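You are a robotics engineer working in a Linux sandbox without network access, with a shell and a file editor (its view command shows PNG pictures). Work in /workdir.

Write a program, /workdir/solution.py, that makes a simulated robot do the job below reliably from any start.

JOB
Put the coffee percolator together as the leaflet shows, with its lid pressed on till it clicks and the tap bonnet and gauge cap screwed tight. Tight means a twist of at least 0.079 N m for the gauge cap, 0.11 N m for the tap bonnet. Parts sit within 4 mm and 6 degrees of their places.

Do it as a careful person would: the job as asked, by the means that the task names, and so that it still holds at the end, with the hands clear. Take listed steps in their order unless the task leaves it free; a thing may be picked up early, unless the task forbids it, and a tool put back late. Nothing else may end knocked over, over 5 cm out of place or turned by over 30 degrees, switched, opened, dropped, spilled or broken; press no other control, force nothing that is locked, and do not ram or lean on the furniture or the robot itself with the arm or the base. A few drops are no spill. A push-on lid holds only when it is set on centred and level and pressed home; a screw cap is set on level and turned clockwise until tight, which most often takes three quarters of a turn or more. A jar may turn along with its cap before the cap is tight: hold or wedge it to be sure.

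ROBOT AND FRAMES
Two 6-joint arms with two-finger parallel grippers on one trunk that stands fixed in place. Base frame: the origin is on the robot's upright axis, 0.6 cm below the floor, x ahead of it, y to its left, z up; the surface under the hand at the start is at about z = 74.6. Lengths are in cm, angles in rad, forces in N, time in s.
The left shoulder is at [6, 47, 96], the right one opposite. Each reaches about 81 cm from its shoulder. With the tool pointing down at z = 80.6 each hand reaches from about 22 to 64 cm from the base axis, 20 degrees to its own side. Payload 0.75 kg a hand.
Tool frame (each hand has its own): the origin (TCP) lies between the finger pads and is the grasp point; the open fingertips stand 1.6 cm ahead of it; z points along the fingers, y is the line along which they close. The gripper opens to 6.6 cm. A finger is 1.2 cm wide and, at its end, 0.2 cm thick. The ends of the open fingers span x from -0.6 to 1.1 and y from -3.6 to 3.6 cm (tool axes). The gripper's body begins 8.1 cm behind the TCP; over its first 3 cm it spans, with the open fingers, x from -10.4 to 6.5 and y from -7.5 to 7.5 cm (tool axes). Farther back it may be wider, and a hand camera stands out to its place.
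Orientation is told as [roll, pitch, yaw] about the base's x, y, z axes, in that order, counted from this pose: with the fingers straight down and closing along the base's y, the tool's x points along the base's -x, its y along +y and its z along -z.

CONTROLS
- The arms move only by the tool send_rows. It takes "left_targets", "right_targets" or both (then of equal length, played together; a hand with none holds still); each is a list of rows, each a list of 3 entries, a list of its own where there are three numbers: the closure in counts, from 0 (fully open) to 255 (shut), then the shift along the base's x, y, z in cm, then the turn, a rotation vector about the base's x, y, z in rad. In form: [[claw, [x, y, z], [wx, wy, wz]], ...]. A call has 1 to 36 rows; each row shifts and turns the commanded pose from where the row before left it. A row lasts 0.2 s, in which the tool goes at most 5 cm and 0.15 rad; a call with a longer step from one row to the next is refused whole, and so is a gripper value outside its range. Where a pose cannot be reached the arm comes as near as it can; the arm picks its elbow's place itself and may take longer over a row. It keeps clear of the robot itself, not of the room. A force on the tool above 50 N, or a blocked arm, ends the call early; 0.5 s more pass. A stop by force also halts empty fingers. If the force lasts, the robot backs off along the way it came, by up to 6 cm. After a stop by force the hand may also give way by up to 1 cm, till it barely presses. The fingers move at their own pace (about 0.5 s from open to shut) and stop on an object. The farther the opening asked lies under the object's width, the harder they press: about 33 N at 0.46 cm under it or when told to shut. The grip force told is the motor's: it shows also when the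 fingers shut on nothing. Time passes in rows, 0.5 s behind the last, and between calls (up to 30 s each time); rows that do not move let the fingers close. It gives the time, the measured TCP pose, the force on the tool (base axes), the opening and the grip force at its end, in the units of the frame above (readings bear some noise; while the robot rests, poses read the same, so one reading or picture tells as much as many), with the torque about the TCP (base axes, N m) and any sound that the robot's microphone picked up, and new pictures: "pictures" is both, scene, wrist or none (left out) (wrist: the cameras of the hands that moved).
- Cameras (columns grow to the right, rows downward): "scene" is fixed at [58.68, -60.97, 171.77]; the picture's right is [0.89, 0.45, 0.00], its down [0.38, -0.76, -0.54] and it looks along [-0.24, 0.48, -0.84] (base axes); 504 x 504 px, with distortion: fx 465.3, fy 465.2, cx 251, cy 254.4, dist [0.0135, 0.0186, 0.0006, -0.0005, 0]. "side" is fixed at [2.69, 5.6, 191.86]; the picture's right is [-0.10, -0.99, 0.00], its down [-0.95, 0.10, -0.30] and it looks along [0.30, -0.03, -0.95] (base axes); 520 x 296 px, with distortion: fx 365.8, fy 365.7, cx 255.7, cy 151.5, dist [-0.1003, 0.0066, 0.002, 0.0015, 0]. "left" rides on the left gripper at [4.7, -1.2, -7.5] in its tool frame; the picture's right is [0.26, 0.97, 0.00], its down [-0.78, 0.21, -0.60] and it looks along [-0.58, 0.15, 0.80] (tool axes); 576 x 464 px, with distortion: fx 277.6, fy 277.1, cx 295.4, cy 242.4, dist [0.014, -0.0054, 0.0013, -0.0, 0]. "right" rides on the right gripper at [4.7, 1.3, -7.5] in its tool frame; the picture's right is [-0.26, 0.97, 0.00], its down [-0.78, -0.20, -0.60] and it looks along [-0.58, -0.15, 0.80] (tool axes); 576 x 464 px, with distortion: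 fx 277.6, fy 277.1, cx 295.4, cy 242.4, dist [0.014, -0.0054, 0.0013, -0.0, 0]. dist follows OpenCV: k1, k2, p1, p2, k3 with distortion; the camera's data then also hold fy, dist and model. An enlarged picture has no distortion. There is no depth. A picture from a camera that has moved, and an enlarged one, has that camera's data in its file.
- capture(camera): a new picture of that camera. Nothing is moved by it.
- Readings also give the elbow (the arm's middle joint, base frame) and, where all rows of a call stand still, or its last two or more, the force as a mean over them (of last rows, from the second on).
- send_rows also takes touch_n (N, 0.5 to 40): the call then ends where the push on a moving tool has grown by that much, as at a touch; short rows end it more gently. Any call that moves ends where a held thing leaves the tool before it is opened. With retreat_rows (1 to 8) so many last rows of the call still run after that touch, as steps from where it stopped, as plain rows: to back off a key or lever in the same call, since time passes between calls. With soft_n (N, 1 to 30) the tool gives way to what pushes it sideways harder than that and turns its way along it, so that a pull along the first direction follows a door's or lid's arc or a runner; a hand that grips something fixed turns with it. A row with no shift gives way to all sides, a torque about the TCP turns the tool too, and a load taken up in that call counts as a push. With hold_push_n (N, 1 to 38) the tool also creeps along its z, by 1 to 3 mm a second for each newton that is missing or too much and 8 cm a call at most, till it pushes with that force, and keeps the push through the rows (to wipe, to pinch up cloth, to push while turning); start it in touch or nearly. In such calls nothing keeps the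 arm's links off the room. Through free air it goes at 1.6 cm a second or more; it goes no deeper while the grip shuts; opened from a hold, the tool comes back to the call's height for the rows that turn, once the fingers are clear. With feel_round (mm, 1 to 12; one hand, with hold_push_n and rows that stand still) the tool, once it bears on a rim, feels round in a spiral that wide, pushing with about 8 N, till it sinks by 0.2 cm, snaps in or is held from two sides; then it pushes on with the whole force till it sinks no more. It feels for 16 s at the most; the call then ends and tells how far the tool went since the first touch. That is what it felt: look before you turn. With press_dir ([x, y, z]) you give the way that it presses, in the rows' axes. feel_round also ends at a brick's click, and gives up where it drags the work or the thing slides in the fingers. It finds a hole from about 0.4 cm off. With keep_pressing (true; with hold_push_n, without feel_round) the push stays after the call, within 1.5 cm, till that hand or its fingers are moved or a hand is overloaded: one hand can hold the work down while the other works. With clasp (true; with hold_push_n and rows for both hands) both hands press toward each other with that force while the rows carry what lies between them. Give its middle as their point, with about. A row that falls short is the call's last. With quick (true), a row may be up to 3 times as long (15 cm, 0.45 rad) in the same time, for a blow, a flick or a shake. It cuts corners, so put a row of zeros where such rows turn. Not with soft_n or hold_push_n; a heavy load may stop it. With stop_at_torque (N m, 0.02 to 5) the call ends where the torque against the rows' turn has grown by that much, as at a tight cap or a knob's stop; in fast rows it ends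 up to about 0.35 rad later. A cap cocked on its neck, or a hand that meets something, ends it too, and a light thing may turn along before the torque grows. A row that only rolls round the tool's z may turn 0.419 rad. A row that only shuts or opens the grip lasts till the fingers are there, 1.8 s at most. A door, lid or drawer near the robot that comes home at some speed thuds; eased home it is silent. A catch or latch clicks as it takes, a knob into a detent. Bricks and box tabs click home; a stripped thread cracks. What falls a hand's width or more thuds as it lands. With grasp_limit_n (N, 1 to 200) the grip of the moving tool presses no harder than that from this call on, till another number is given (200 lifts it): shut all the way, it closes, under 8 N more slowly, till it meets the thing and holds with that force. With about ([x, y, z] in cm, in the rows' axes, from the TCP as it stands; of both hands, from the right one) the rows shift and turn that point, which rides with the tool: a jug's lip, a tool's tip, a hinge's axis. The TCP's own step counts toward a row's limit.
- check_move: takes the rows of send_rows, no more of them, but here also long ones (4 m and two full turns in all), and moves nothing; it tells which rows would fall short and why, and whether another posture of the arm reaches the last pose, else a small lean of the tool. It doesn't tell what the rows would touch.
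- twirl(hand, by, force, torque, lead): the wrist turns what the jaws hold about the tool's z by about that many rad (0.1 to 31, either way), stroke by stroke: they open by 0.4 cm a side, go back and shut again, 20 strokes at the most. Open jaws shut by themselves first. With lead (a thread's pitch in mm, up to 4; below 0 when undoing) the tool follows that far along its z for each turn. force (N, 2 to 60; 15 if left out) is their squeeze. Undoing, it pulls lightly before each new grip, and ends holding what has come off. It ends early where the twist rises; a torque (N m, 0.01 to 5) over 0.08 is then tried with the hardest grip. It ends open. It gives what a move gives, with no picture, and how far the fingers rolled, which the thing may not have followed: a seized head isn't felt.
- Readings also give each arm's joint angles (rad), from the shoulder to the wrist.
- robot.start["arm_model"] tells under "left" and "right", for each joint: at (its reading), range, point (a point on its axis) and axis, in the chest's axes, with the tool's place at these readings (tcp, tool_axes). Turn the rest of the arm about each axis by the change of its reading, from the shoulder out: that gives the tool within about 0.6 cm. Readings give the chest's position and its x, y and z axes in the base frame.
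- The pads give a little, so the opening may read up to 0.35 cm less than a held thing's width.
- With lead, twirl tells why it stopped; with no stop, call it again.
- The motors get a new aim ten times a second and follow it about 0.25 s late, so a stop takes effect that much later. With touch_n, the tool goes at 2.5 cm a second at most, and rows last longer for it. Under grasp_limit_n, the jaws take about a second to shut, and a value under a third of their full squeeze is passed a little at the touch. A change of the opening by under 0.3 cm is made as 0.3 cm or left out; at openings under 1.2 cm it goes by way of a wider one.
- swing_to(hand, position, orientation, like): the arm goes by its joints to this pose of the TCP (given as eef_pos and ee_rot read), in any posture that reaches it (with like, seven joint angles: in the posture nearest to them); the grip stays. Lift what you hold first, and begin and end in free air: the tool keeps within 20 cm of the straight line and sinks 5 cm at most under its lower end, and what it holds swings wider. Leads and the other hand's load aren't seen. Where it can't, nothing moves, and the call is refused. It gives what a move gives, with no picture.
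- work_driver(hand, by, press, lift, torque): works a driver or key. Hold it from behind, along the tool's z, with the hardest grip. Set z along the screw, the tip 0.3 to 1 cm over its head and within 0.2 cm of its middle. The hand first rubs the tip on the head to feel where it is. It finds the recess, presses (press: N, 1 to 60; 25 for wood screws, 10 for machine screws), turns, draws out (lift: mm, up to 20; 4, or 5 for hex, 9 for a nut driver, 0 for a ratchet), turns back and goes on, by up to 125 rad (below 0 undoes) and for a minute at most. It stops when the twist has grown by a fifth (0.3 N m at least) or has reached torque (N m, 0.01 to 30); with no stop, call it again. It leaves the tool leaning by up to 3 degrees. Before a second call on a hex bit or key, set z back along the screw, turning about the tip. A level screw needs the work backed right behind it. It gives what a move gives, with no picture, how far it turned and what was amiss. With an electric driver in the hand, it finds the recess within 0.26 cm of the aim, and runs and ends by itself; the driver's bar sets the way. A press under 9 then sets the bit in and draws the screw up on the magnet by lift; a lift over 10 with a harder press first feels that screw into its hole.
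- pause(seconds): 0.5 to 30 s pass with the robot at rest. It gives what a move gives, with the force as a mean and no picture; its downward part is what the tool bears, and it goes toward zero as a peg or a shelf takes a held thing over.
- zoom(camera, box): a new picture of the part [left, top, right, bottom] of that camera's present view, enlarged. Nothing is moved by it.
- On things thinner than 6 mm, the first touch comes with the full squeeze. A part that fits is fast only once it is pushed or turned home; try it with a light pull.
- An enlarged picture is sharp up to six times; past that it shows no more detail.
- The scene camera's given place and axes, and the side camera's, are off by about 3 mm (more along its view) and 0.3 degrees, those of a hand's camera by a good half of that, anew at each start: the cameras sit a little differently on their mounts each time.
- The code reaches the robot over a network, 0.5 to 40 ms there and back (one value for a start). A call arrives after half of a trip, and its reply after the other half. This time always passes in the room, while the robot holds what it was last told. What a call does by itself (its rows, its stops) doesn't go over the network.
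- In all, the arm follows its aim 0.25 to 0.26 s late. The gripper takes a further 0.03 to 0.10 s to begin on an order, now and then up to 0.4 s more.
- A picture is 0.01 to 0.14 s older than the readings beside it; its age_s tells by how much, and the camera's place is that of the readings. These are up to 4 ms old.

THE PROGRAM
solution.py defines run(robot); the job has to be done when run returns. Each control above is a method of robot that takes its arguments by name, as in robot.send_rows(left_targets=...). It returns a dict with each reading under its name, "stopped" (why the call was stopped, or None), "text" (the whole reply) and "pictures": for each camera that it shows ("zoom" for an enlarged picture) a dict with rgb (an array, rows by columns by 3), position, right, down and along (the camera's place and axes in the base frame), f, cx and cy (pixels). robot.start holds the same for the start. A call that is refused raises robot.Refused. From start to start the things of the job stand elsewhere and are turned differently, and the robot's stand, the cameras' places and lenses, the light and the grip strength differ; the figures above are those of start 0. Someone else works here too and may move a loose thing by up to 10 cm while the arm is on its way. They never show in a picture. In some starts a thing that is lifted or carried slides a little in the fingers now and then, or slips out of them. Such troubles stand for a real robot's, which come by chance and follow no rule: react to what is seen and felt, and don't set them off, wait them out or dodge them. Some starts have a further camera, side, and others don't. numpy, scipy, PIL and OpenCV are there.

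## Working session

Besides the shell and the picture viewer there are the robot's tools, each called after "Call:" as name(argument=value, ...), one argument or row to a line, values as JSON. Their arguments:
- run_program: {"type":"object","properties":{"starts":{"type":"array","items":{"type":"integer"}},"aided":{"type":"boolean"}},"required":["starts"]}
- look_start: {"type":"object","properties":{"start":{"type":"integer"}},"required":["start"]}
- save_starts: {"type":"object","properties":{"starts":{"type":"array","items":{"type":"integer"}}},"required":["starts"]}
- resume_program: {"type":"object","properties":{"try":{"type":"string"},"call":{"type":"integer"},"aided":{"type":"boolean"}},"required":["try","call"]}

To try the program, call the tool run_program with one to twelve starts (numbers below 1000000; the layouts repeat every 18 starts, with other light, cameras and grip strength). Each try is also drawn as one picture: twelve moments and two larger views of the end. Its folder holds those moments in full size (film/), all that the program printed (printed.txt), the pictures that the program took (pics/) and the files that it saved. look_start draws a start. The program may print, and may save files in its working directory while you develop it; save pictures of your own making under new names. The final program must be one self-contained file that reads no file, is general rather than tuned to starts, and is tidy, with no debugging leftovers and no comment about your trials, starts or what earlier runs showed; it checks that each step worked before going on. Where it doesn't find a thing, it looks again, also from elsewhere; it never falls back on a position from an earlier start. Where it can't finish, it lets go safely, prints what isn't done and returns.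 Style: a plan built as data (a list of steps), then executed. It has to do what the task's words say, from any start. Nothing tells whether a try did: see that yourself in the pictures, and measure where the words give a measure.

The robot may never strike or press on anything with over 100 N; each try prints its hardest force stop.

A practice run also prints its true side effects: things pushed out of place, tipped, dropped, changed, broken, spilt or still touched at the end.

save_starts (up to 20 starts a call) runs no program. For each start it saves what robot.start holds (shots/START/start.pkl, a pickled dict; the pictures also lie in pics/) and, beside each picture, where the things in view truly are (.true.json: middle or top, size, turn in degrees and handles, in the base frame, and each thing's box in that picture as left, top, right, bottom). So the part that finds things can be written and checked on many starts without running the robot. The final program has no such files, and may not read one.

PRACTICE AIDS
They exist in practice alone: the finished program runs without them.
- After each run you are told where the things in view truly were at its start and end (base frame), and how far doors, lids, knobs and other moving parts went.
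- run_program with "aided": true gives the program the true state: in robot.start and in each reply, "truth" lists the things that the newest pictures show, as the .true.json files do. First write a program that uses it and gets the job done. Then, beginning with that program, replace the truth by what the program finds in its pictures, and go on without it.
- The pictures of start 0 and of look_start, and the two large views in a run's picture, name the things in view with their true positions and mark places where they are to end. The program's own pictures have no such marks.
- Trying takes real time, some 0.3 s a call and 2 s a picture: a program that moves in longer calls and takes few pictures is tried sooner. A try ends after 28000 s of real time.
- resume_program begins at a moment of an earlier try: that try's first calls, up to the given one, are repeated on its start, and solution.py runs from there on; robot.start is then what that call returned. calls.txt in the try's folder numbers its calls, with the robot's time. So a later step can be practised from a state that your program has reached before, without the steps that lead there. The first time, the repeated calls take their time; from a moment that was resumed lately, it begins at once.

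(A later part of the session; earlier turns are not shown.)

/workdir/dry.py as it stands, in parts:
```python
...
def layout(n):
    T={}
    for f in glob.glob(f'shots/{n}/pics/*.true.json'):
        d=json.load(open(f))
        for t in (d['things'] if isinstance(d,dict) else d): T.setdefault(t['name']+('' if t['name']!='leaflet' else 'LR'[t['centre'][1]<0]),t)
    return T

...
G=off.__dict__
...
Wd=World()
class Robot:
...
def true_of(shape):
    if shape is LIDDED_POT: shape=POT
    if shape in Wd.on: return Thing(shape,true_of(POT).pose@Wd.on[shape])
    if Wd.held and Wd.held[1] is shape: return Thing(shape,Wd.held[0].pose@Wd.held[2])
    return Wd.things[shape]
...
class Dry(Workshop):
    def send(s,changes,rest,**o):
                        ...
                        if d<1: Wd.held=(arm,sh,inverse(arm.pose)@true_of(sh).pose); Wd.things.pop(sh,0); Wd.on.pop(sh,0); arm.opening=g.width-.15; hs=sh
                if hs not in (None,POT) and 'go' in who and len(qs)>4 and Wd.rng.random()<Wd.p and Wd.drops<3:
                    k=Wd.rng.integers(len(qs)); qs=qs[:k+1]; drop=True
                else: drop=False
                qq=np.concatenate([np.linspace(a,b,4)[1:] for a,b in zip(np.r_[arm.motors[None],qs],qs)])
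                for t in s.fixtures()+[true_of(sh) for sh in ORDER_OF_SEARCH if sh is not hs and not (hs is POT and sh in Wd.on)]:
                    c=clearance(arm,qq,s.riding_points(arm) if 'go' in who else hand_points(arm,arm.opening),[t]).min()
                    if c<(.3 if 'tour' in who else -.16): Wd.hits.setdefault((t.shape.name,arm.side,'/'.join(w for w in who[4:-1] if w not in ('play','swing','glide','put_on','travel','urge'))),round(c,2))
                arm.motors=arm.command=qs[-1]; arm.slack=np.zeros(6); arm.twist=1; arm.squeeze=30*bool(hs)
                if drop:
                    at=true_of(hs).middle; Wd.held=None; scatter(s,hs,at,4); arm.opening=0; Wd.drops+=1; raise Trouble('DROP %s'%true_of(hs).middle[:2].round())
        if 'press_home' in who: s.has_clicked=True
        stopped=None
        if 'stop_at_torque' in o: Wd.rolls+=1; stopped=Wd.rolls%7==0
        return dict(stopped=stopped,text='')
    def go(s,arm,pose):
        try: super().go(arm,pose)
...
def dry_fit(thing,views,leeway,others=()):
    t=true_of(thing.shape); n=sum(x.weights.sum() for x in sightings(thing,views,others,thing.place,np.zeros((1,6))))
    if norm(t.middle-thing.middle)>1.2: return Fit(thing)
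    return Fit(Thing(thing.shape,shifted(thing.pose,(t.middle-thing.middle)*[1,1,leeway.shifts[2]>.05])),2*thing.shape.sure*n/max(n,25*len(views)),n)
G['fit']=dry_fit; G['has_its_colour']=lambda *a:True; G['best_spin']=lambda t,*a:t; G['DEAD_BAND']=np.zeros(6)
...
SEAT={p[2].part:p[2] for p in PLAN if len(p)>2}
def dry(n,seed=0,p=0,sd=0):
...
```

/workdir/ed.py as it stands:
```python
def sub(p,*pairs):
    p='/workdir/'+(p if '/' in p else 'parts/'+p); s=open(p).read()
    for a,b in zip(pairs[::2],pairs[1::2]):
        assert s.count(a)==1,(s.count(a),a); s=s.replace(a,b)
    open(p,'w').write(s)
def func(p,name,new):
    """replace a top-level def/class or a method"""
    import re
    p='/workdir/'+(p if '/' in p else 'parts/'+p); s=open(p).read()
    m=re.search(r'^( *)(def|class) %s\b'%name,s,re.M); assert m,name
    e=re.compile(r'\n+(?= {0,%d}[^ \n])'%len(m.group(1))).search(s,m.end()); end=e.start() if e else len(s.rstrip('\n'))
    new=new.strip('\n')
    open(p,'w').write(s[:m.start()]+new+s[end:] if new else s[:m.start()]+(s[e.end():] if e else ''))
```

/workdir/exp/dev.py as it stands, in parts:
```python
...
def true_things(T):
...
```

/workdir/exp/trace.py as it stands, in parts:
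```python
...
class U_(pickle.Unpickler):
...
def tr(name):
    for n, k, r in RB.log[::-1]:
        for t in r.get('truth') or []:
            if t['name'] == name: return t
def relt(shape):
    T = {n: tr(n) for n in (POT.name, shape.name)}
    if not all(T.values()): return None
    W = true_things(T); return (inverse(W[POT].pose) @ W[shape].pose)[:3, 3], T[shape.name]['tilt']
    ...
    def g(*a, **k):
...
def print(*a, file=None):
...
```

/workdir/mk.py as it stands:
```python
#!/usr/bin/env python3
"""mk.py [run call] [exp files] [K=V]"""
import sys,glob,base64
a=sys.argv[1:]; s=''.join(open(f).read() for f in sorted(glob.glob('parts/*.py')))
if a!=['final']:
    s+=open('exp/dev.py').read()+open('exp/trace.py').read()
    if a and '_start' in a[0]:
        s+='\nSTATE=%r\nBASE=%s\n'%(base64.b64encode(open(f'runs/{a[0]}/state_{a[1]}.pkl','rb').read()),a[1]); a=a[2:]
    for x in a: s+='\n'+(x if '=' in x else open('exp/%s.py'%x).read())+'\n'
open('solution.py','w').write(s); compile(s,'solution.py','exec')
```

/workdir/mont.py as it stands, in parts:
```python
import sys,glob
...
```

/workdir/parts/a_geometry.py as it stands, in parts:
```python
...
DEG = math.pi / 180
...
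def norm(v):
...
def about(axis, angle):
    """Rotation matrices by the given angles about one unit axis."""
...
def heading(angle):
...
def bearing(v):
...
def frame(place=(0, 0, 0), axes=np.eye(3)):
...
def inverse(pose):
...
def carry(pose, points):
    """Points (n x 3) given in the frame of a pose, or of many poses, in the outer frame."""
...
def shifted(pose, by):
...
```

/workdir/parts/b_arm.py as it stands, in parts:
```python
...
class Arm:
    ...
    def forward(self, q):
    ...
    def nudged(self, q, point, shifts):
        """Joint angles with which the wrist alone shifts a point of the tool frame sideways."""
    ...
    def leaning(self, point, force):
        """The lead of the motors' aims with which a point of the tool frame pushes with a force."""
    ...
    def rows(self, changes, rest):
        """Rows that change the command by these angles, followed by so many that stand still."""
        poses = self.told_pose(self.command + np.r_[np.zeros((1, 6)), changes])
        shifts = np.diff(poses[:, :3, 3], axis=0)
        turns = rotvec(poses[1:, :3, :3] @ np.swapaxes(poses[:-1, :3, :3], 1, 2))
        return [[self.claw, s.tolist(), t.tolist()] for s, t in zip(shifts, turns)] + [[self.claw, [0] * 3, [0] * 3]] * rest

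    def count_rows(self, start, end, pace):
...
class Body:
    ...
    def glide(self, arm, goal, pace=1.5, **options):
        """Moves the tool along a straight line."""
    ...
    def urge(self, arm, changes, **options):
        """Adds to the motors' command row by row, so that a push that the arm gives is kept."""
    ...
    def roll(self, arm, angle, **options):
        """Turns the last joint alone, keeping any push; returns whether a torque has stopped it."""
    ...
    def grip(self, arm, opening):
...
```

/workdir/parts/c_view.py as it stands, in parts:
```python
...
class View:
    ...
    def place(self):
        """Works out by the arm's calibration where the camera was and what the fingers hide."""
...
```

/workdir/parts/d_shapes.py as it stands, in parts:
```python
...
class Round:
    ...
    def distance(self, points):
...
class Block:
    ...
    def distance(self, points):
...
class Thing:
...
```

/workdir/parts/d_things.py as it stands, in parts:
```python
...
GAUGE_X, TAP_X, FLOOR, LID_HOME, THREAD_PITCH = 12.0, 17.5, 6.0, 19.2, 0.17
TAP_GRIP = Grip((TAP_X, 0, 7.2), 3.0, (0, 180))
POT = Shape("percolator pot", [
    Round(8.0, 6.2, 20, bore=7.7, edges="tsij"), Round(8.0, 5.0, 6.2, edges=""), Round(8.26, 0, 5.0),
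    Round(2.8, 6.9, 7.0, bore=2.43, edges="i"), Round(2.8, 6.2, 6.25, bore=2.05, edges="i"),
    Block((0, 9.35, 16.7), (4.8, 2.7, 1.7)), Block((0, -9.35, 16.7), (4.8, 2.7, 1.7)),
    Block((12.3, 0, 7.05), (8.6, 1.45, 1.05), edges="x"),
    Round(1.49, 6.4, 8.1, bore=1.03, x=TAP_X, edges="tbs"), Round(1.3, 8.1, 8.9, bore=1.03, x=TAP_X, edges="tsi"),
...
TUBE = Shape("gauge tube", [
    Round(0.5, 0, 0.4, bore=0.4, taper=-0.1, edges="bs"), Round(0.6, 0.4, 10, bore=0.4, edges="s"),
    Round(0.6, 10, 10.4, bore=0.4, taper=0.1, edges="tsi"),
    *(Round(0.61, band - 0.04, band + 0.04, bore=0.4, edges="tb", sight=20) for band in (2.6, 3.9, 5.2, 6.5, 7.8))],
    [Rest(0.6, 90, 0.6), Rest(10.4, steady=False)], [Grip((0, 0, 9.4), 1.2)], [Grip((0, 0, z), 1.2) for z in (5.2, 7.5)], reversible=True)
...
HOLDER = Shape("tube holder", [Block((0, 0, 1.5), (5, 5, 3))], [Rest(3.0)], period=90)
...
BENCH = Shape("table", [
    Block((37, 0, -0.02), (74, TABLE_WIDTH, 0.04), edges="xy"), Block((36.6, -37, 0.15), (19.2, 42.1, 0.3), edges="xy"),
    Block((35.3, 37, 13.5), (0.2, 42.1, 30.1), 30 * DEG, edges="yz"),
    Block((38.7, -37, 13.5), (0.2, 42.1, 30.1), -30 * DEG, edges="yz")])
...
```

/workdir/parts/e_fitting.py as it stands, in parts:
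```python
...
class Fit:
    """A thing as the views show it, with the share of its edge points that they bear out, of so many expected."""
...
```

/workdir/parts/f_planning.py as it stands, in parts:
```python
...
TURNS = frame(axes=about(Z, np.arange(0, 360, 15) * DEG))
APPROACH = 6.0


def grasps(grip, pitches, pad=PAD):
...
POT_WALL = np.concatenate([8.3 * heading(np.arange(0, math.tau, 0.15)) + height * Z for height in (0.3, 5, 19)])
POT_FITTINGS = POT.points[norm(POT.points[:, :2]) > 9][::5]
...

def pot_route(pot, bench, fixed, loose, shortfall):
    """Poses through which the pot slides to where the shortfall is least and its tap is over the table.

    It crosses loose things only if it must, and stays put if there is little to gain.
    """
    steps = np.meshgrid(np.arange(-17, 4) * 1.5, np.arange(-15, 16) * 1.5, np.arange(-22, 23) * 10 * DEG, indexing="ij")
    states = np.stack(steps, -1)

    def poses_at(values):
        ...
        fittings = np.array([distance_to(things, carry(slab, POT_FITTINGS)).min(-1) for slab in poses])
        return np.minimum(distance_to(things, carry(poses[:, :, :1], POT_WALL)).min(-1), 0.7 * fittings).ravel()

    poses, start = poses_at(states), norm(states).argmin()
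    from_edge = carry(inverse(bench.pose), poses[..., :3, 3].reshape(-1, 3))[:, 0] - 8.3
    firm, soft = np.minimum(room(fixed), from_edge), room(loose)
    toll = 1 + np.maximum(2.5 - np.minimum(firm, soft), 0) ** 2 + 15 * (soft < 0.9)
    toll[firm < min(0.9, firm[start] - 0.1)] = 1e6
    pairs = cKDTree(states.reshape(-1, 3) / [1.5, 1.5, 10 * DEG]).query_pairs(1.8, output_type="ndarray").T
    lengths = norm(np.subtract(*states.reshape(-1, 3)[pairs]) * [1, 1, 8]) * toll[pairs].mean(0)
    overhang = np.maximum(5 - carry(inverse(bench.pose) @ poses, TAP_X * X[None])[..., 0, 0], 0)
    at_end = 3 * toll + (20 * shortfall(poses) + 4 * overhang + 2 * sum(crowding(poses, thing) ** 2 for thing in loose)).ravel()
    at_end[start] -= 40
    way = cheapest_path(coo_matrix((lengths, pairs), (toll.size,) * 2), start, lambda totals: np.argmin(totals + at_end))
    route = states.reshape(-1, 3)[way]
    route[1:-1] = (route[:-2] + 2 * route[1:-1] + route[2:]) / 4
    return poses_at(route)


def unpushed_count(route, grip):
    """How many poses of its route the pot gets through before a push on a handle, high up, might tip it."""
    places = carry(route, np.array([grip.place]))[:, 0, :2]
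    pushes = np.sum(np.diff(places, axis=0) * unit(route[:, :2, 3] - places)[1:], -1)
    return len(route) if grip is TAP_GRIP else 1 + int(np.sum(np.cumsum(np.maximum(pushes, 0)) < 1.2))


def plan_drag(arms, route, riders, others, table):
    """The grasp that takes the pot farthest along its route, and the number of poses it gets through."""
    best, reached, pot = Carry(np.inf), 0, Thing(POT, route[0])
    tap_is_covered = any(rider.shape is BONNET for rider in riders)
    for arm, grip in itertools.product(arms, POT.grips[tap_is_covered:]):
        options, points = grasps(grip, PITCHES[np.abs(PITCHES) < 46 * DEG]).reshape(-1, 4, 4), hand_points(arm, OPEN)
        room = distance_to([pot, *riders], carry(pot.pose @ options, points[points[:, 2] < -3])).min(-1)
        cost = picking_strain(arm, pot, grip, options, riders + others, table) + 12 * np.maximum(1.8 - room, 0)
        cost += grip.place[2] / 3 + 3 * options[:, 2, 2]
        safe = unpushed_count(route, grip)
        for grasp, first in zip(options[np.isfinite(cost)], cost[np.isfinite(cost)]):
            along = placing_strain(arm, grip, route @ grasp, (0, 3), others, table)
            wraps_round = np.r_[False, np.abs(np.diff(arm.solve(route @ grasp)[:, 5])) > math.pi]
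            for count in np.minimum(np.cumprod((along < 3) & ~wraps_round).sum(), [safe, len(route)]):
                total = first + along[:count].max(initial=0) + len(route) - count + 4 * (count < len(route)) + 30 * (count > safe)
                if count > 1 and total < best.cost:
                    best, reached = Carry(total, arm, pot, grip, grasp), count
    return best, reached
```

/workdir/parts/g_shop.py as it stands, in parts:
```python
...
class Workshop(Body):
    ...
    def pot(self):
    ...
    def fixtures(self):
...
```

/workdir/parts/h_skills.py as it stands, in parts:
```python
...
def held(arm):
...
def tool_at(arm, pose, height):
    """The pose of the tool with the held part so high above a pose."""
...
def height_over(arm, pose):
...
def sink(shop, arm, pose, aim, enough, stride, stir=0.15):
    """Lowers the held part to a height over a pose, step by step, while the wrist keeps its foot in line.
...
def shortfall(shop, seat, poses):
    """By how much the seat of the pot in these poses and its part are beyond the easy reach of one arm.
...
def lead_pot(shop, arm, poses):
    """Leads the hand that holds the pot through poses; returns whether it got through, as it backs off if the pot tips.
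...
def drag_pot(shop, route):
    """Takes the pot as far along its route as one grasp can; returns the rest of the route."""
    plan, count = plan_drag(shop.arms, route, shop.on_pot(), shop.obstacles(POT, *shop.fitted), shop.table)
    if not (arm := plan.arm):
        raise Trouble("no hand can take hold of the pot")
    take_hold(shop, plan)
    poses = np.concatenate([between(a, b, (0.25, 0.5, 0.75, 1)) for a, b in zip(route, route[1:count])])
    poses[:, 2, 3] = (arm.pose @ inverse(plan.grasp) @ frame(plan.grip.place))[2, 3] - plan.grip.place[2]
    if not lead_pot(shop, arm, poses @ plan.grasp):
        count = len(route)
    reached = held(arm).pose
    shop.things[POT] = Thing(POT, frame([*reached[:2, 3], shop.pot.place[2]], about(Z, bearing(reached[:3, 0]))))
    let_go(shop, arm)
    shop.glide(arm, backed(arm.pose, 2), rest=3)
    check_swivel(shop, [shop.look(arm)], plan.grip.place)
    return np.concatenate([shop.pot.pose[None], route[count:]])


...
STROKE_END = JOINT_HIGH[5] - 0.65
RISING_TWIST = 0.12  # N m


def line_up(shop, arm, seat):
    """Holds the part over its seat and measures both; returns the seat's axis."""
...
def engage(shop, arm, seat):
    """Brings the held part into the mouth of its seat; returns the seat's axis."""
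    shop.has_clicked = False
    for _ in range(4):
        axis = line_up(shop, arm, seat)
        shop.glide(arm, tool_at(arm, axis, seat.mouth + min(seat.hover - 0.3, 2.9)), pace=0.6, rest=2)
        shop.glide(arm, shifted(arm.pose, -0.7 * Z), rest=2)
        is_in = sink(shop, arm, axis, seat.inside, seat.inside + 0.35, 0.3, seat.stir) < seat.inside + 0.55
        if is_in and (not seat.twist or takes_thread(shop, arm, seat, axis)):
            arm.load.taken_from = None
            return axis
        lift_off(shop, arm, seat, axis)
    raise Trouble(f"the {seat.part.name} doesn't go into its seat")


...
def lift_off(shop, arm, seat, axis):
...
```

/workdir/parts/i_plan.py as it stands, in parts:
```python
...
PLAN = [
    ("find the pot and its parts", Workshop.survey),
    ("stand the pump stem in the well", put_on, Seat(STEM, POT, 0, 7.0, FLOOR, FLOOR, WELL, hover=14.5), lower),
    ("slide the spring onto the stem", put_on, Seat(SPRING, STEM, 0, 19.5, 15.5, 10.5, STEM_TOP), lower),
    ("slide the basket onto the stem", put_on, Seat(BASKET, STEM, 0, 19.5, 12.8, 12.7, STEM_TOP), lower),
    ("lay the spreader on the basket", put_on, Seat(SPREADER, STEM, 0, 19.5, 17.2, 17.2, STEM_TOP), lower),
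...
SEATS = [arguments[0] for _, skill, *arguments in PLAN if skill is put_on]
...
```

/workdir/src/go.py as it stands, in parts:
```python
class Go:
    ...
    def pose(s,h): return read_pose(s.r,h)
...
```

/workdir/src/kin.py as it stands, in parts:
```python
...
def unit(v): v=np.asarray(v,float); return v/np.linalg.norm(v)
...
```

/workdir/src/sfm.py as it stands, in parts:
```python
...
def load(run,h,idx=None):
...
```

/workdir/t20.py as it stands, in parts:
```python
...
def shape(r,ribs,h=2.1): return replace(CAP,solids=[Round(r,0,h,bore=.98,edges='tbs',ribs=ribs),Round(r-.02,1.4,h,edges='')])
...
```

```bash
cd /workdir && rm -rf /tmp/parts_042 && cp -r parts /tmp/parts_042 && python3 - <<'E'
import ed
ed.sub('parts/b_arm.py', '''        """Rows that change the command by these angles, followed by so many that stand still."""''',
'''        """Rows that change the command by these angles, split if too long, followed by so many that stand still."""''',
'''        return [[self.claw, s.tolist(), t.tolist()] for s, t in zip(shifts, turns)] + [[self.claw, [0] * 3, [0] * 3]] * rest
''','''        pieces = 1 + np.maximum(norm(shifts) / 4.9, norm(turns) / 0.147).astype(int)
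        moving = [[self.claw, (s / n).tolist(), (t / n).tolist()] for s, t, n in zip(shifts, turns, pieces) for _ in range(n)]
        return moving + [[self.claw, [0] * 3, [0] * 3]] * rest
''')
ed.sub('parts/f_planning.py','''def pot_route(pot''','''def skid(before, after):
    """How far the pot slides sideways between poses, which it wouldn't if it merely trailed behind its tap."""
    axle = np.array([-2.5, 0, 0, 1])
    return np.sum((after - before) @ axle * (before + after)[..., 1], -1) / 2


def pot_route(pot''',
'''.query_pairs(1.8, output_type="ndarray").T
    lengths = norm(np.subtract(*states.reshape(-1, 3)[pairs]) * [1, 1, 8]) * toll[pairs].mean(0)
''','''.query_pairs(1.8, output_type="ndarray").T
    lengths = norm(np.subtract(*states.reshape(-1, 3)[pairs]) * [1, 1, 8]) + SKID * skid(*poses.reshape(-1, 4, 4)[pairs]) ** 2
    lengths *= toll[pairs].mean(0)
''','APPROACH = 6.0\n','APPROACH = 6.0\nSKID = 1.5\n','safe = unpushed_count(','safe = safe_count(')
ed.func('parts/f_planning.py','unpushed_count','''def safe_count(route, grip):
    """How many poses of its route the pot gets through before it might swivel about its tap or be tipped by a handle."""
    if grip is TAP_GRIP:
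        is_safe = np.abs(np.cumsum(skid(route[:-1], route[1:]))) < 9
    else:
        places = carry(route, np.array([grip.place]))[:, 0, :2]
        pushes = np.sum(np.diff(places, axis=0) * unit(route[:, :2, 3] - places)[1:], -1)
        is_safe = np.cumsum(np.maximum(pushes, 0)) < 1.2
    return 1 + int(np.cumprod(is_safe).sum())
''')
ed.sub('./dry.py','unpushed_count','safe_count')
E
cat > t23.py <<'E'
from dry import *
def first(n):
    T=layout(n); W=true_things(T); z=W[POT].place[2]
    if HOLDER not in W: W[HOLDER]=Thing(HOLDER,frame([*W[TUBE].place[:2],z]))
    k=[k for k in T if 'leaf' in k]
    if k: sg=1 if k[0][-1]=='L' else -1; B=frame([*T[k[0]]['centre'][:2],z],about(Z,(T[k[0]]['yaw']+90*sg)*DEG))@frame((-37,-37*sg,0))
    else: B=frame(W[POT].place-31*X)
    shop=Dry(Robot(n)); shop.bench=Thing(BENCH,B); shop.things=W; seat=SEATS[0]; o=[]
    f=lambda poses: sum((.7 if other is seat else 0.15) * shortfall(shop, other, poses) for other in SEATS)
    fixed = shop.fixtures() + [t for t in W.values() if not t.shape.grips]; loose = [t for t in W.values() if t.shape.grips and t is not shop.pot]
    for k in (0,1.5,5):
        G['SKID']=k; r=pot_route(shop.pot,shop.bench,fixed,loose,f)
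        cr=sum(t.distance(carry(r,np.r_[POT_WALL,POT_FITTINGS])).min()<.5 for t in loose)
        o.append('n%d %s %d skid%.0f x%d sf%.0f'%(len(r),r[-1,:2,3].round(),bearing(r[-1,:3,0])/DEG,np.abs(np.cumsum(np.r_[0,skid(r[:-1],r[1:])])).max(),cr,f(r[-1])))
    builtins.print(n,' | '.join(o),flush=True)
for n in range(int(sys.argv[1]),int(sys.argv[2])): first(n)
E
export OMP_NUM_THREADS=1 OPENBLAS_NUM_THREADS=1; time (python3 t23.py 0 9 > v/d0.txt 2>&1 & python3 t23.py 9 18 > v/d1.txt 2>&1; wait); cat v/d0.txt v/d1.txt | tr -s ' ' | tr -d '.'
```

```text
0 n11 [40 0] -116 skid8 x0 sf0 | n16 [40 0] -116 skid5 x0 sf0 | n18 [40 0] -116 skid5 x0 sf0
1 n13 [40 1] -118 skid7 x0 sf0 | n18 [40 1] -118 skid5 x0 sf0 | n18 [40 1] -118 skid4 x0 sf0
2 n12 [29 -6] -103 skid6 x0 sf1 | n14 [32 -5] -114 skid2 x0 sf1 | n15 [32 -5] -114 skid1 x0 sf1
3 n14 [39 -0] -112 skid8 x0 sf0 | n18 [39 -0] -112 skid4 x0 sf0 | n20 [39 -0] -112 skid3 x0 sf0
4 n12 [52 10] -108 skid5 x0 sf8 | n12 [52 10] -108 skid4 x0 sf8 | n12 [52 10] -108 skid4 x0 sf8
5 n10 [44 4] -115 skid10 x0 sf3 | n13 [46 4] -115 skid8 x0 sf4 | n10 [46 -3] -145 skid0 x0 sf3
6 n13 [43 -3] -73 skid20 x0 sf5 | n25 [43 -3] -73 skid8 x0 sf5 | n26 [43 -3] -73 skid7 x0 sf5
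7 n1 [ 52 -12] 178 skid0 x0 sf8 | n1 [ 52 -12] 178 skid0 x0 sf8 | n1 [ 52 -12] 178 skid0 x0 sf8
8 n13 [42 1] -111 skid17 x0 sf1 | n18 [43 1] -111 skid5 x0 sf2 | n19 [43 1] -111 skid5 x0 sf2
9 n7 [42 2] -146 skid3 x0 sf0 | n9 [42 2] -146 skid2 x0 sf0 | n10 [42 2] -146 skid2 x0 sf0
10 n11 [46 -3] -127 skid9 x0 sf7 | n15 [46 -3] -127 skid5 x0 sf7 | n15 [46 -3] -137 skid3 x0 sf7
11 n9 [46 4] -140 skid11 x0 sf3 | n15 [46 4] -140 skid7 x0 sf3 | n18 [46 4] -140 skid5 x0 sf3
12 n9 [49 7] -127 skid5 x0 sf4 | n10 [49 7] -127 skid3 x0 sf4 | n11 [49 7] -127 skid3 x0 sf4
13 n14 [42 -6] -58 skid24 x0 sf7 | n25 [42 -6] -58 skid7 x0 sf7 | n26 [42 -6] -58 skid6 x0 sf7
14 n10 [41 1] -134 skid3 x0 sf0 | n12 [41 1] -134 skid1 x0 sf0 | n13 [41 1] -134 skid1 x0 sf0
15 n11 [46 6] -121 skid6 x0 sf2 | n12 [46 6] -121 skid5 x0 sf2 | n14 [46 6] -121 skid3 x0 sf2
16 n7 [44 3] -124 skid10 x0 sf1 | n12 [44 3] -124 skid8 x0 sf1 | n15 [42 1] -124 skid2 x0 sf1
17 n8 [42 2] -163 skid4 x0 sf1 | n7 [44 3] -133 skid1 x0 sf2 | n8 [44 3] -133 skid1 x0 sf2
real	1m4.876s
user	2m1.962s
sys	0m5.866s
```

```bash
cd /workdir && python3 - <<'E'
import ed
ed.sub('parts/f_planning.py','SKID = 1.5\n','','SKID *','4 *')
ed.sub('parts/h_skills.py','''    if not lead_pot(shop, arm, poses @ plan.grasp):
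        count = len(route)
''','''    got_through = lead_pot(shop, arm, poses @ plan.grasp)
''','''    return np.concatenate([shop.pot.pose[None], route[count:]])
''','''    is_on_route = got_through and norm(shop.pot.place - route[count - 1, :3, 3]) < 6
    return np.concatenate([shop.pot.pose[None], route[count:]]) if is_on_route else []
''','returns the rest of the route."""','returns what is left to go if it has kept to it."""',
'''        is_in = sink(shop, arm, axis, seat.inside, seat.inside + 0.35, 0.3, seat.stir) < seat.inside + 0.55
        if is_in and (not seat.twist or takes_thread(shop, arm, seat, axis)):
''','''        if (takes_thread if seat.twist else slips_in)(shop, arm, seat, axis):
''')
ed.func('parts/h_skills.py','takes_thread','''def slips_in(shop, arm, seat, axis):
    return sink(shop, arm, axis, seat.inside, seat.inside + 0.35, 0.3, seat.stir) < seat.inside + 0.55


def takes_thread(shop, arm, seat, axis):
    """Sets the part on its neck under a light push and gives it a first turn; returns whether that draws it down.

    While it rides on the rim it is led round the axis, for as it turns it slides easily and drops in.
    """
    foot, angle, spiral = arm.load.pose[:3, 3], arm.motors[5], 0.0
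    sink(shop, arm, axis, seat.mouth + 0.3, seat.mouth + 0.6, 0.3)
    for _ in range(24):
        turn = min(STROKE_END - arm.motors[5], 0.4 * (arm.force[2] > 2))
        aim = axis[:3, 3] + 0.11 * math.sqrt(spiral) * heading(6 * spiral)
        is_on_rim = height_over(arm, axis) > seat.depth + 0.05
        steer = arm.nudged(arm.joints, foot, 0.8 * is_on_rim * (aim - held(arm).place)) - arm.joints
        press = arm.leaning(foot, np.clip(arm.force[2] - SETTING_PUSH, -4, 2) * Z)
        shop.urge(arm, np.linspace(0, steer + press + turn * np.eye(6)[5], 6)[1:], stop_at_torque=RISING_TWIST)
        spiral += abs(turn)
        if arm.motors[5] > STROKE_END - 0.1 or arm.twist > 2 * RISING_TWIST:
            break
    return height_over(arm, axis) < seat.depth or resists_undoing(shop, arm, angle)


def resists_undoing(shop, arm, angle):
    """Eases the part off its neck and turns the wrist back past that angle, which a part in the thread resists."""
    shop.glide(arm, shifted(arm.pose, 0.3 * Z), rest=2)
    return shop.roll(arm, angle - 0.17 - arm.motors[5], stop_at_torque=RISING_TWIST)
''')
ed.sub('parts/h_skills.py','RISING_TWIST = 0.12  # N m\n','RISING_TWIST = 0.12  # N m\nSETTING_PUSH = 5.0  # N\n')
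E
cat > exp/thr.py <<'E'
def truth_line(seat):
    r = relt(seat.part); return 'true %s tilt %d pot %d/%d' % (r[0] - [seat.x, 0, seat.mouth], r[1], tr(POT.name)['yaw'], tr(POT.name)['tilt'])
def main(shop, step, extra):
    arm, axis = extra; seat = PLAN[step][2]
    for k, (dx, dy) in enumerate(OFFS):
        if k: axis = line_up(shop, arm, seat)
        ax = shifted(axis, np.array([dx, dy, 0])); angle = arm.motors[5]
        shop.glide(arm, tool_at(arm, ax, seat.mouth + 2.9), pace=0.6, rest=2); shop.glide(arm, shifted(arm.pose, -0.7 * Z), rest=2); angle = arm.motors[5]
        n = RB.n; r = takes_thread(shop, arm, seat, ax)
        print('RES #%d-%d' % (n, RB.n), dx, dy, r, '%.2f' % (height_over(arm, ax) - seat.mouth), truth_line(seat))
        if r:
            if arm.motors[5] > 2:
                s = resists_undoing(shop, arm, angle); print('RES   back #%d' % RB.n, s, '%.2f' % (arm.motors[5] - angle), arm.force, '%.2f' % arm.twist, truth_line(seat))
            if k + 1 == len(OFFS): break
            for _ in range(3):
                shop.glide(arm, shifted(arm.pose, 0.4 * Z), rest=2); print('RES   up', arm.force, truth_line(seat))
            if relt(seat.part)[0][2] < seat.mouth: break
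        lift_off(shop, arm, seat, axis)
E
./mk.py 042_start188 504 thr "OFFS=[(0,0),(.15,0),(0,.15),(-.15,0),(0,-.15),(.2,.2),(-.3,-.3)]"
```

```text
(no output)
```

Call:
resume_program(
  try="042_start188",
  call=504,
  aided=true,
)

```text
start 188: the program ran to its end; ended at 1553 s after 245 calls; force stops 0; side effects: perc bonnet is still touched; picture: runs/043_start188/film.png
truly, at the start (base frame, cm): percolator pot middle [54.6, -4.9, 84.6], turned -91.0 degrees; pump stem middle [35.2, 14.4, 81.3], turned -39.0 degrees; stem spring middle [33.7, -6.0, 75.7], turned -68.0 degrees; coffee basket middle [47.0, 16.1, 76.8], turned -69.0 degrees; water spreader middle [38.5, 34.0, 75.3], turned -131.0 degrees; gauge tube middle [44.9, -46.3, 80.3], turned -73.0 degrees; tap seal middle [38.8, -42.7, 75.7], turned -91.0 degrees; percolator lid middle [45.0, -26.9, 76.9], turned 89.0 degrees; gauge cap middle [30.7, -24.9, 75.7], turned -88.0 degrees; tap bonnet middle [36.7, -53.6, 76.4], turned -19.0 degrees; leaflet middle [64.5, 33.4, 87.8], turned -88.0 degrees
truly, at the end (base frame, cm): percolator pot middle [40.2, -7.1, 84.6], turned -28.0 degrees; pump stem middle [42.6, -2.4, 87.3], turned 46.0 degrees; stem spring middle [42.6, -2.4, 86.2], turned -8.0 degrees; coffee basket middle [42.6, -2.4, 89.5], turned -41.0 degrees; water spreader middle [42.6, -2.4, 92.5], turned -75.0 degrees; gauge tube middle [44.9, -46.3, 80.3], turned -73.0 degrees; tap seal middle [34.6, -18.0, 83.6], turned -77.0 degrees; percolator lid middle [42.6, -2.5, 96.1], turned -120.0 degrees; gauge cap middle [30.7, -24.9, 75.7], turned -88.0 degrees; tap bonnet middle [34.9, -17.9, 86.6], turned -154.0 degrees; tube holder middle [44.9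, -46.3, 76.1], turned -73.0 degrees; leaflet middle [66.0, -40.6, 87.8], turned 92.0 degrees; brass cross middle [75.8, -14.1, 77.7], turned 92.0 degrees; stand mixer plug middle [37.9, 89.6, 99.6], turned 92.0 degrees
truly, parts that move: stand mixer head turns from 0 (shut) to 50 (open) degrees: -0 at the start, -0 to -0 on the way, -0 at the end
```

```bash
cd /workdir; r=$(ls -d runs/043*); grep -e RES -e Error -e Trouble $r/out.txt | tr -s ' '; grep 'urge takes' $r/out.txt | head -18 | sed 's/lag.*//; s/urge takes_thread//' | tr -s ' '
```

```text
RES #506-529 0 0 True -0.51 true [ 0.06 0.05 -0.45] tilt 1 pot -27/0
RES back #532 False -0.18 [-0.86 -0.71 -0.88] -0.07 true [-0.16 0.27 0.35] tilt 2 pot -27/0
RES up [-0.08 0.46 -1.64] true [-0.16 0.05 0.95] tilt 2 pot -27/0
RES up [ 0.11 -0.19 -1.57] true [-0.07 0.09 1.45] tilt 2 pot -27/0
RES up [-0.14 0.07 -1.89] true [-0.07 0.09 1.75] tilt 2 pot -27/0
RES #543-566 0.15 0 True -0.50 true [-0.02 -0. -0.45] tilt 0 pot -28/0
RES back #569 False -0.17 [-1.02 -1.11 -0.87] -0.04 true [-0.21 0.13 0.35] tilt 2 pot -28/0
RES up [-0.02 0.05 -1.63] true [-0.07 0.08 1.05] tilt 1 pot -28/0
RES up [ 0.44 -0.07 -1.76] true [0.07 0.04 1.55] tilt 1 pot -28/0
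RES up [-0.02 0.1 -2.06] true [-0.02 -0. 2.05] tilt 1 pot -28/0
RES #580-604 0 0.15 True -0.49 true [-0.02 -0.01 -0.45] tilt 0 pot -29/0
RES back #607 False -0.17 [-0.93 -0.4 -1.16] -0.04 true [-0.06 0.08 0.05] tilt 1 pot -29/0
RES up [-0.23 -0.17 -1.66] true [-0.02 -0.01 0.35] tilt 1 pot -29/0
RES up [-0.37 -0.03 -1.97] true [0.07 0.04 0.85] tilt 1 pot -29/0
RES up [-0.46 0.05 -1.66] true [ 0.12 -0.05 1.25] tilt 1 pot -29/0
RES #618-640 -0.15 0 True -0.51 true [-0.09 -0.07 -0.45] tilt 0 pot -30/0
RES back #643 False -0.17 [-0.17 -0.41 -1.04] 0.01 true [ 0.12 -0.05 0.15] tilt 2 pot -29/0
RES up [-0.2 -0.31 -1.83] true [ 0.03 -0.1 0.75] tilt 2 pot -29/0
RES up [-0.27 -0.03 -1.77] true [ 0.03 -0.1 1.15] tilt 2 pot -29/0
RES up [ 0.1 0.09 -1.83] true [ 0.03 -0.1 1.55] tilt 2 pot -29/0
RES #654-676 0 -0.15 True -0.51 true [-0.05 -0.15 -0.45] tilt 0 pot -29/0
RES back #679 False -0.17 [-0.55 -0.22 -0.84] -0.03 true [-0.2 0.11 0.15] tilt 1 pot -29/0
RES up [-0.5 -0.27 -1.71] true [-0.2 0.11 0.65] tilt 1 pot -29/0
RES up [-0.39 -0.33 -1.78] true [-0.2 0.11 0.95] tilt 1 pot -29/0
RES up [-0.4 -0.12 -1.89] true [-0.15 0.03 1.35] tilt 1 pot -29/0
RES #690-715 0.2 0.2 False 0.70 true [-0.33 -0.28 0.75] tilt 1 pot -28/0
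RES #723-746 -0.3 -0.3 True -0.36 true [-0.02 -0. -0.35] tilt 0 pot -28/0
RES back #749 False -0.15 [ 0.59 0.31 -0.28] -0.03 true [-0.35 0.39 0.55] tilt 3 pot -28/0
 #514 F [-0.72 -1.42 7.08] T [-0.06 0. -0.03] in pot [17.58 -0.09 8.9 ] 
 #515 F [-0.26 -0.16 5.32] T [ 0.05 -0.03 0.03] in pot [17.48 -0.25 8.89] 
 #516 F [0.55 0.65 1.39] T [-0.05 0. 0.01] in pot [17.5 -0.05 8.86] 
 #517 F [0.99 1.08 5.94] T [0.01 0.07 0.01] in pot [17.57 -0.07 8.57] 
 #518 F [0.88 1.43 0.48] T [-0.01 0.02 0.02] in pot [17.58 -0.07 8.56] 
 #519 F [0.1 0.36 8.38] T [0.07 0.03 0.04] in pot [17.59 -0.06 8.54] 
 #520 F [ 0.35 -0.07 9.97] T [-0.06 0.18 0.03] in pot [17.61 -0.06 8.5 ] 
 #521 F [0.56 0.6 8.06] T [0.04 0.25 0.03] in pot [17.61 -0.03 8.5 ] 
 #522 F [1.03 1.84 4.06] T [0.01 0.24 0.03] in pot [17.61 -0.02 8.5 ] 
 #523 F [0.86 1.88 5.35] T [-0.04 0.34 0.06] in pot [17.58 -0. 8.5 ] 
 #524 F [1.69 2.03 4.17] T [0.23 0.23 0.07] in pot [17.6 0. 8.49] 
 #525 F [2.28 2.45 2.88] T [0.22 0.25 0.04] in pot [17.61 -0.06 8.46] 
 #526 F [1.45 2.24 3.8 ] T [0.09 0.07 0.09] in pot [17.65 -0.11 8.46] 
 #527 F [0.55 2.41 4.03] T [ 0.19 -0.04 0.01] in pot [17.72 -0.14 8.43] 
 #528 F [-0.18 1.24 6.45] T [ 0.24 -0.01 0.04] in pot [17.77 -0.16 8.38] 
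 #529 F [0.77 1.58 4.24] T [0.16 0.02 0.04] in pot [17.78 -0.17 8.39] 
 #551 F [-0.58 -1.4 6.66] T [ 0.1 -0.03 -0.01] in pot [17.55 0.11 8.84] 
 #552 F [ 0.85 0.4 -0.38] T [0. 0.02 0.05] in pot [17.55 0.04 8.57] 
```

```bash
cd /workdir && python3 - <<'E'
import ed
ed.sub('./dry.py',"                arm.motors=arm.command=qs[-1]; arm.slack","""                if hs is POT and 'lead_pot' in who:
                    P=true_of(POT).pose; g=Wd.held[2]
                    for q in qs:
                        Q=arm.forward(q)@g
                        if arm.load.grip is TAP_GRIP: g=g@frame(TAP_X*X,about(Z,.8*skid(P,Q)/20))@frame(-TAP_X*X)
                        P=arm.forward(q)@g
                        for t in s.fixtures()+list(Wd.things.values()):
                            c=t.distance(carry(P,np.r_[POT_WALL,POT_FITTINGS])).min()
                            if c<0: Wd.hits['pot',t.shape.name]=min(round(c,2),Wd.hits.get(('pot',t.shape.name),0))
                        c=carry(inverse(s.bench.pose),P[None,:3,3])[0,0]-8.3
                        if c<0: Wd.hits['pot','edge']=min(round(c,2),Wd.hits.get(('pot','edge'),0))
                    Wd.held=(arm,POT,g)
                arm.motors=arm.command=qs[-1]; arm.slack""",
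"        stopped=None\n","        stopped=None\n        if 'takes_thread' in who:\n            for arm in changes: arm.twist=0; arm.force=np.array([0,0,5.*(held(arm).place[2]-s.table<SEAT[arm.load.shape].depth-.1)])\n",
"    if norm(t.middle-thing.middle)>1.2: return Fit(thing)\n","    if thing.shape is POT and norm(t.middle-thing.middle)<3: return Fit(t,2*POT.sure*n/max(n,25*len(views)),n)\n    if norm(t.middle-thing.middle)>1.2: return Fit(thing)\n")
ed.sub('exp/thr.py',"        n = RB.n; r =","        if k % 2: shop.roll(arm, 1.5)\n        n = RB.n; r =","range(3):","range(2):")
E
./mk.py 042_start220 754 thr "OFFS=[(0,0),(.12,0),(0,.15),(-.12,0),(0,-.15),(0,0),(.15,.15),(-.1,-.1)]"; (./d > v/dry.txt 2>&1 &)
```

```text
(no output)
```

Call:
resume_program(
  try="042_start220",
  call=754,
  aided=true,
)

```text
start 220: the program ran to its end; ended at 2036 s after 273 calls; force stops 0; side effects: perc cap is still touched; picture: runs/044_start220/film.png
truly, at the start (base frame, cm): percolator pot middle [58.2, 6.0, 84.2], turned 92.0 degrees; pump stem middle [34.4, 24.1, 81.0], turned 119.0 degrees; stem spring middle [40.3, 16.1, 75.3], turned 173.0 degrees; coffee basket middle [47.0, 27.5, 76.5], turned 178.0 degrees; water spreader middle [41.3, 47.8, 74.9], turned 99.0 degrees; gauge tube middle [51.0, -30.4, 79.9], turned -83.0 degrees; tap seal middle [39.6, 3.8, 75.3], turned -34.0 degrees; percolator lid middle [43.1, -17.4, 76.5], turned 98.0 degrees; gauge cap middle [50.7, -41.3, 75.3], turned 14.0 degrees; tap bonnet middle [39.8, -3.9, 76.0], turned 171.0 degrees; tube holder middle [51.0, -30.4, 75.7], turned -83.0 degrees
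truly, at the end (base frame, cm): percolator pot middle [43.7, -4.7, 84.2], turned -24.0 degrees; pump stem middle [45.8, 0.1, 87.0], turned 32.0 degrees; stem spring middle [45.9, 0.1, 85.8], turned 101.0 degrees; coffee basket middle [45.8, 0.1, 89.1], turned -103.0 degrees; water spreader middle [45.8, 0.0, 92.1], turned -148.0 degrees; gauge tube middle [40.9, -10.9, 87.4], turned -89.0 degrees; tap seal middle [38.7, -15.9, 83.0], turned 77.0 degrees; percolator lid middle [45.7, 0.0, 95.7], turned 54.0 degrees; gauge cap middle [40.9, -10.9, 92.5], turned 94.0 degrees; tap bonnet middle [38.7, -16.0, 84.9], turned 66.0 degrees; tube holder middle [50.9, -30.5, 75.7], turned -83.0 degrees; leaflet middle [71.2, -31.3, 87.5], turned 95.0 degrees; brass cross middle [79.8, -4.4, 77.3], turned 95.0 degrees
```

```bash
cd /workdir; r=$(ls -d runs/044*); grep -e RES -e Error -e Trouble $r/out.txt | grep -v 'up.*/0$' | tr -s ' '; cat v/dry.txt
```

```text
RES #756-779 0 0 True -0.57 true [-0.01 -0.08 -0.35] tilt 0 pot -18/0
RES back #782 False -0.17 [-1.33 -1.46 0.67] -0.04 true [-0.01 0.16 0.05] tilt 2 pot -20/0
RES #793-813 0.12 0 True -0.59 true [ 0.02 0.06 -0.25] tilt 0 pot -20/0
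RES back #816 False -0.17 [-1.57 -1.92 -0.13] -0.04 true [0.27 0.26 0.15] tilt 1 pot -20/0
RES #826-849 0 0.15 True -0.74 true [ 0.02 -0.06 -0.35] tilt 0 pot -19/0
RES back #852 False -0.18 [-2.55 -1.2 -1.11] -0.01 true [0.02 0.06 0.05] tilt 1 pot -20/0
RES #863-883 -0.12 0 True -0.80 true [ 0.08 -0.11 -0.55] tilt 2 pot -22/1
RES back #886 False -0.18 [-0.61 0.09 2.83] -0.02 true [0.03 0.23 0.15] tilt 4 pot -24/0
RES #896-917 0 -0.15 True -0.67 true [-0.02 0.1 -0.35] tilt 0 pot -24/0
RES back #920 False -0.18 [-1.55 -1.77 -0.39] 0.01 true [-0.59 -0.05 0.95] tilt 2 pot -22/0
RES #931-952 0 0 True -0.68 true [-0.09 -0.08 -0.35] tilt 0 pot -21/0
RES back #955 False -0.17 [-1.7 -1.27 -0.2 ] -0.03 true [0.1 0.46 0.15] tilt 1 pot -23/0
RES #965-988 0.15 0.15 True -0.30 true [0.2 0.5 0.05] tilt 1 pot -23/0
RES back #991 False -0.18 [-1.9 -0.36 -0.45] -0.02 true [0.27 0.32 0.55] tilt 2 pot -23/0
RES #1002-1024 -0.1 -0.1 True -0.74 true [ 0.08 0.02 -0.35] tilt 1 pot -23/1
RES back #1027 False -0.17 [-0.12 1.17 0.03] -0.03 true [-0.07 -0.04 -0.15] tilt 4 pot -24/0
0 0 ok cpu 40 pot [42. -1.] -125 tap in 6 drops 0 picks 10 bonnR12 Tr18/18/18@0 Tr6/6/6@1
1 0 ok cpu 46 pot [42. -0.] -125 tap in 5 drops 0 picks 11 Tl13/17/17@0 Tr5/5/5@0
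2 0 ok cpu 144 pot [32. -5.] -114 tap in 5 drops 0 picks 12 Hr15/15/15@0
3 0 ok cpu 40 pot [41. -1.] -120 tap in 6 drops 0 picks 10 bonnR14 Tr20/20/20@0
4 0 ok cpu 56 pot [ 48. -16.] -111 tap in 6 drops 0 picks 11 Hr9/12/12@0 Hl4/4/4@0 Tr3/10/10@4 Hl3/3/8@4 Hr6/6/6@4 Tr9/9/9@4 Tr19/19/19@6
5 0 ok cpu 44 pot [44. -1.] -137 tap in 4 drops 0 picks 10 Hl10/10/10@0 Tr12/12/12@1
6 0 ok cpu 41 pot [43. -1.] -82 tap in 11 drops 0 picks 10 bonnR7 Tr25/25/25@0 Hr11/11/11@1
7 0 ok cpu 76 pot [43. 1.] -95 tap in 20 drops 0 picks 11 Tr8/8/8@1 Tr19/19/19@3
8 0 ok cpu 48 pot [43. 0.] -112 tap in 7 drops 0 picks 10 Tr5/19/19@0 Tl9/15/15@0 Tr7/7/7@0 Tr12/12/12@2
9 0 ok cpu 42 pot [43. 1.] -150 tap in 4 drops 0 picks 10 Tr10/10/10@0
10 0 ok cpu 61 pot [46. -5.] -118 tap in 9 drops 0 picks 11 Tr4/15/15@0 Tl9/12/12@0 Tr4/4/4@0 Tr11/11/11@3 Tr9/9/9@4
11 0 ok cpu 45 pot [42. 1.] -172 tap in -4 drops 0 picks 10 bonnR7 Tr13/18/18@0 Tr6/6/6@0 Tr5/5/5@1
12 0 ok cpu 49 pot [43. 2.] -130 tap in -3 drops 0 picks 11 Hl11/11/11@0 Tr5/5/5@4
13 0 ok cpu 47 pot [44. -2.] -76 tap in 15 drops 0 picks 10 bonnR7 Tr25/25/25@0 Tr7/7/7@1 Tr6/6/6@2
14 0 ok cpu 58 pot [42. 1.] -137 tap in 5 drops 0 picks 11 Tr13/13/13@0
 HIT surroundings right engage/line_up/glance_at_seat/sight_seat/look_round/go/go -0.69
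15 0 ok cpu 44 pot [42. 1.] -132 tap in -2 drops 0 picks 10 bonnR8 Tl3/14/14@0 Hl12/12/12@0 Tr4/4/4@4
16 0 ok cpu 52 pot [43. 0.] -120 tap in 10 drops 0 picks 11 Tr15/15/15@0 Tr2/2/2@6
17 0 ok cpu 69 pot [41. 2.] -169 tap in -3 drops 0 picks 11 sealL8 Tr10/10/10@4
```

```bash
cd /workdir; cat > tg.py <<'E'
import sys,re,glob
for run in sorted(sum([glob.glob(f'runs/{a}*') for a in sys.argv[1:]],[])):
    o=[]
    for l in open(run+'/out.txt'):
        m=re.search(r'urge takes_thread F \[([^\]]*)\].*?in pot \[([^\]]*)\]',l)
        if 'load at' in l: z=re.search(r'load at \[([^\]]*)\]',l)[1].split()[2]
        if m:
            h,f=float(m[2].split()[2]),float(m[1].split()[2]); h-=17.4 if h>13 else 8.9
            if o or f>2: o.append('%d:%.0f'%(round(100*h),f))
        elif o and ('RES' in l or 'THREAD' in l): print(run[14:],'z'+z,*o,*re.findall(r'cap|bonnet|True|False',l)); o=[]
E
python3 tg.py 043 044; grep -e 'SEAT' -e 'fit check_pot' runs/042_start220/out.txt | tail -n 14 | tr -s ' ' | cut -c1-120
```

```text
 #676 fit check_pot percolator pot share 0.37 n 568 d [0. 0. 0.] turn [0. 0. 0.01]
 #684 fit check_pot percolator pot share 0.32 n 1830 d [-0.34 0.3 0.08] turn [0. 0. 1.23]
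 #684 fit check_pot percolator pot share 0.33 n 1831 d [-0.35 0.29 0.09] turn [0. 0. 1.28]
 #699 fit check_pot percolator pot share 0.31 n 947 d [0.05 0.03 0. ] turn [ 0. 0. -0.1]
 #699 fit check_pot percolator pot share 0.31 n 949 d [0.05 0.03 0. ] turn [ 0. 0. -0.08]
 #729 fit check_pot percolator pot share 0.31 n 1555 d [0. 0.14 0. ] turn [0. 0. 0.61]
 #729 fit check_pot percolator pot share 0.32 n 1558 d [0.1 0.11 0. ] turn [0. 0. 0.07]
 #729 SEAT gauge tube [0.05 0.04 0.06] 0.4 true (array([11.99, 0.04, 8. ]), 0)
 #737 fit check_pot percolator pot share 0.37 n 1273 d [ 0.1 -0.1 0.18] turn [ 0. 0. -0.84]
 #737 fit check_pot percolator pot share 0.38 n 1273 d [ 0.1 -0.11 0.18] turn [ 0. 0. -0.86]
 #754 fit check_pot percolator pot share 0.46 n 662 d [-0.06 0.05 0. ] turn [0. 0. 0.51]
 #754 fit check_pot percolator pot share 0.46 n 663 d [-0.09 0.07 0. ] turn [0. 0. 0.69]
 #779 fit check_pot percolator pot share 0.06 n 631 d [-0.04 0.08 0. ] turn [ 0. 0. -0.2]
 #779 fit check_pot percolator pot share 0.08 n 443 d [-1.03 0.02 0. ] turn [ 0. 0. -2.03]Traceback (most recent call last):
  File "/workdir/tg.py", line 10, in <module>
    elif o and ('RES' in l or 'THREAD' in l): print(run[14:],'z'+z,*o,*re.findall(r'cap|bonnet|True|False',l)); o=[]
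                                                                 ^
NameError: name 'z' is not defined
```

```bash
cd /workdir && sed -i 's/    o=\[\]$/    o=[]; z=""/' tg.py && python3 tg.py 043 044; ./o 042_start220 745 752 | grep -e 'fit check_load' -e 'load at' | tr -s ' ' | cut -c1-120; python3 mont.py 1 0.8 runs/042_start220/fit_737_pot.jpg
```

```text
188 z 0:7 -1:5 -4:1 -33:6 -34:0 -36:8 -40:10 -40:8 -40:4 -40:5 -41:4 -44:3 -44:4 -47:4 -52:6 -51:4 True
188 z1.35 -6:7 -33:-0 -36:6 -37:8 -37:6 -37:3 -42:7 -40:5 -42:4 -42:-1 -43:6 -43:3 -46:5 -47:7 -47:4 -50:4 True
188 z1.37 -4:5 -38:2 -39:9 -39:6 -41:7 -42:5 -42:1 -44:9 -45:5 -45:3 -46:4 -49:7 -48:6 -47:2 -50:8 -49:6 -49:2 True
188 z1.36 -1:5 -4:5 -10:7 -29:1 -40:7 -41:6 -41:4 -41:3 -48:5 -53:6 -57:5 -55:3 -55:5 -52:7 -51:6 True
188 z1.38 -4:4 -38:4 -39:2 -40:10 -41:9 -42:7 -43:5 -44:-4 -44:3 -47:7 -48:4 -51:6 -49:4 -51:4 -52:5 -51:7 True
188 z1.39 -7:7 -8:4 -9:8 -11:8 -10:6 -5:2 -8:3 -8:8 -9:6 -9:6 -8:3 -7:3 -10:6 -10:6 False
188 z1.36 -4:2 -4:3 -3:6 -2:4 0:4 0:6 0:5 3:6 1:3 -2:6 -2:6 -10:1 -35:3 -36:-0 -37:9 -36:4 True
220 z -13:9 -47:5 -49:6 -50:5 -51:4 -51:5 -52:4 -53:4 -55:5 -59:0 -57:8 -57:5 -57:4 -57:6 True
220 z1.36 -20:6 -20:9 -18:6 -20:4 -15:2 -14:7 -17:-0 -58:6 -54:5 -55:3 -58:6 -59:6 True
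220 z1.4 -61:6 -62:9 -65:7 -62:5 -60:3 -68:7 -69:5 -69:4 -70:-0 -69:7 -70:2 -70:8 -72:4 -74:6 -74:4 True
220 z1.37 -26:5 -63:7 -66:4 -69:2 -70:6 -74:5 -75:6 -77:5 -77:6 -79:4 -80:6 True
220 z1.34 -28:2 -27:4 -27:6 -27:5 -26:5 -26:5 -38:0 -62:4 -62:-1 -61:5 -63:5 -64:5 -66:4 -66:4 -67:6 True
220 z1.33 -27:2 -59:0 -58:7 -61:6 -64:6 -64:0 -64:6 -65:5 -66:4 -67:6 -68:4 -68:5 True
220 z1.32 -26:6 -30:8 -30:5 -29:4 -30:4 -31:5 -30:7 -31:5 -28:1 -28:4 -29:7 -29:4 -29:6 -30:3 True
220 z1.31 -24:8 -62:2 -61:5 -61:4 -63:5 -64:7 -68:0 -70:5 -69:-3 -68:5 -70:3 -74:7 True
 #749 load at [0.06 -0.02 1.33] axis [-0.01 0. -1. ]
 #752 load at [0.06 -0.02 1.33] axis [-0.01 0. -1. ]
```

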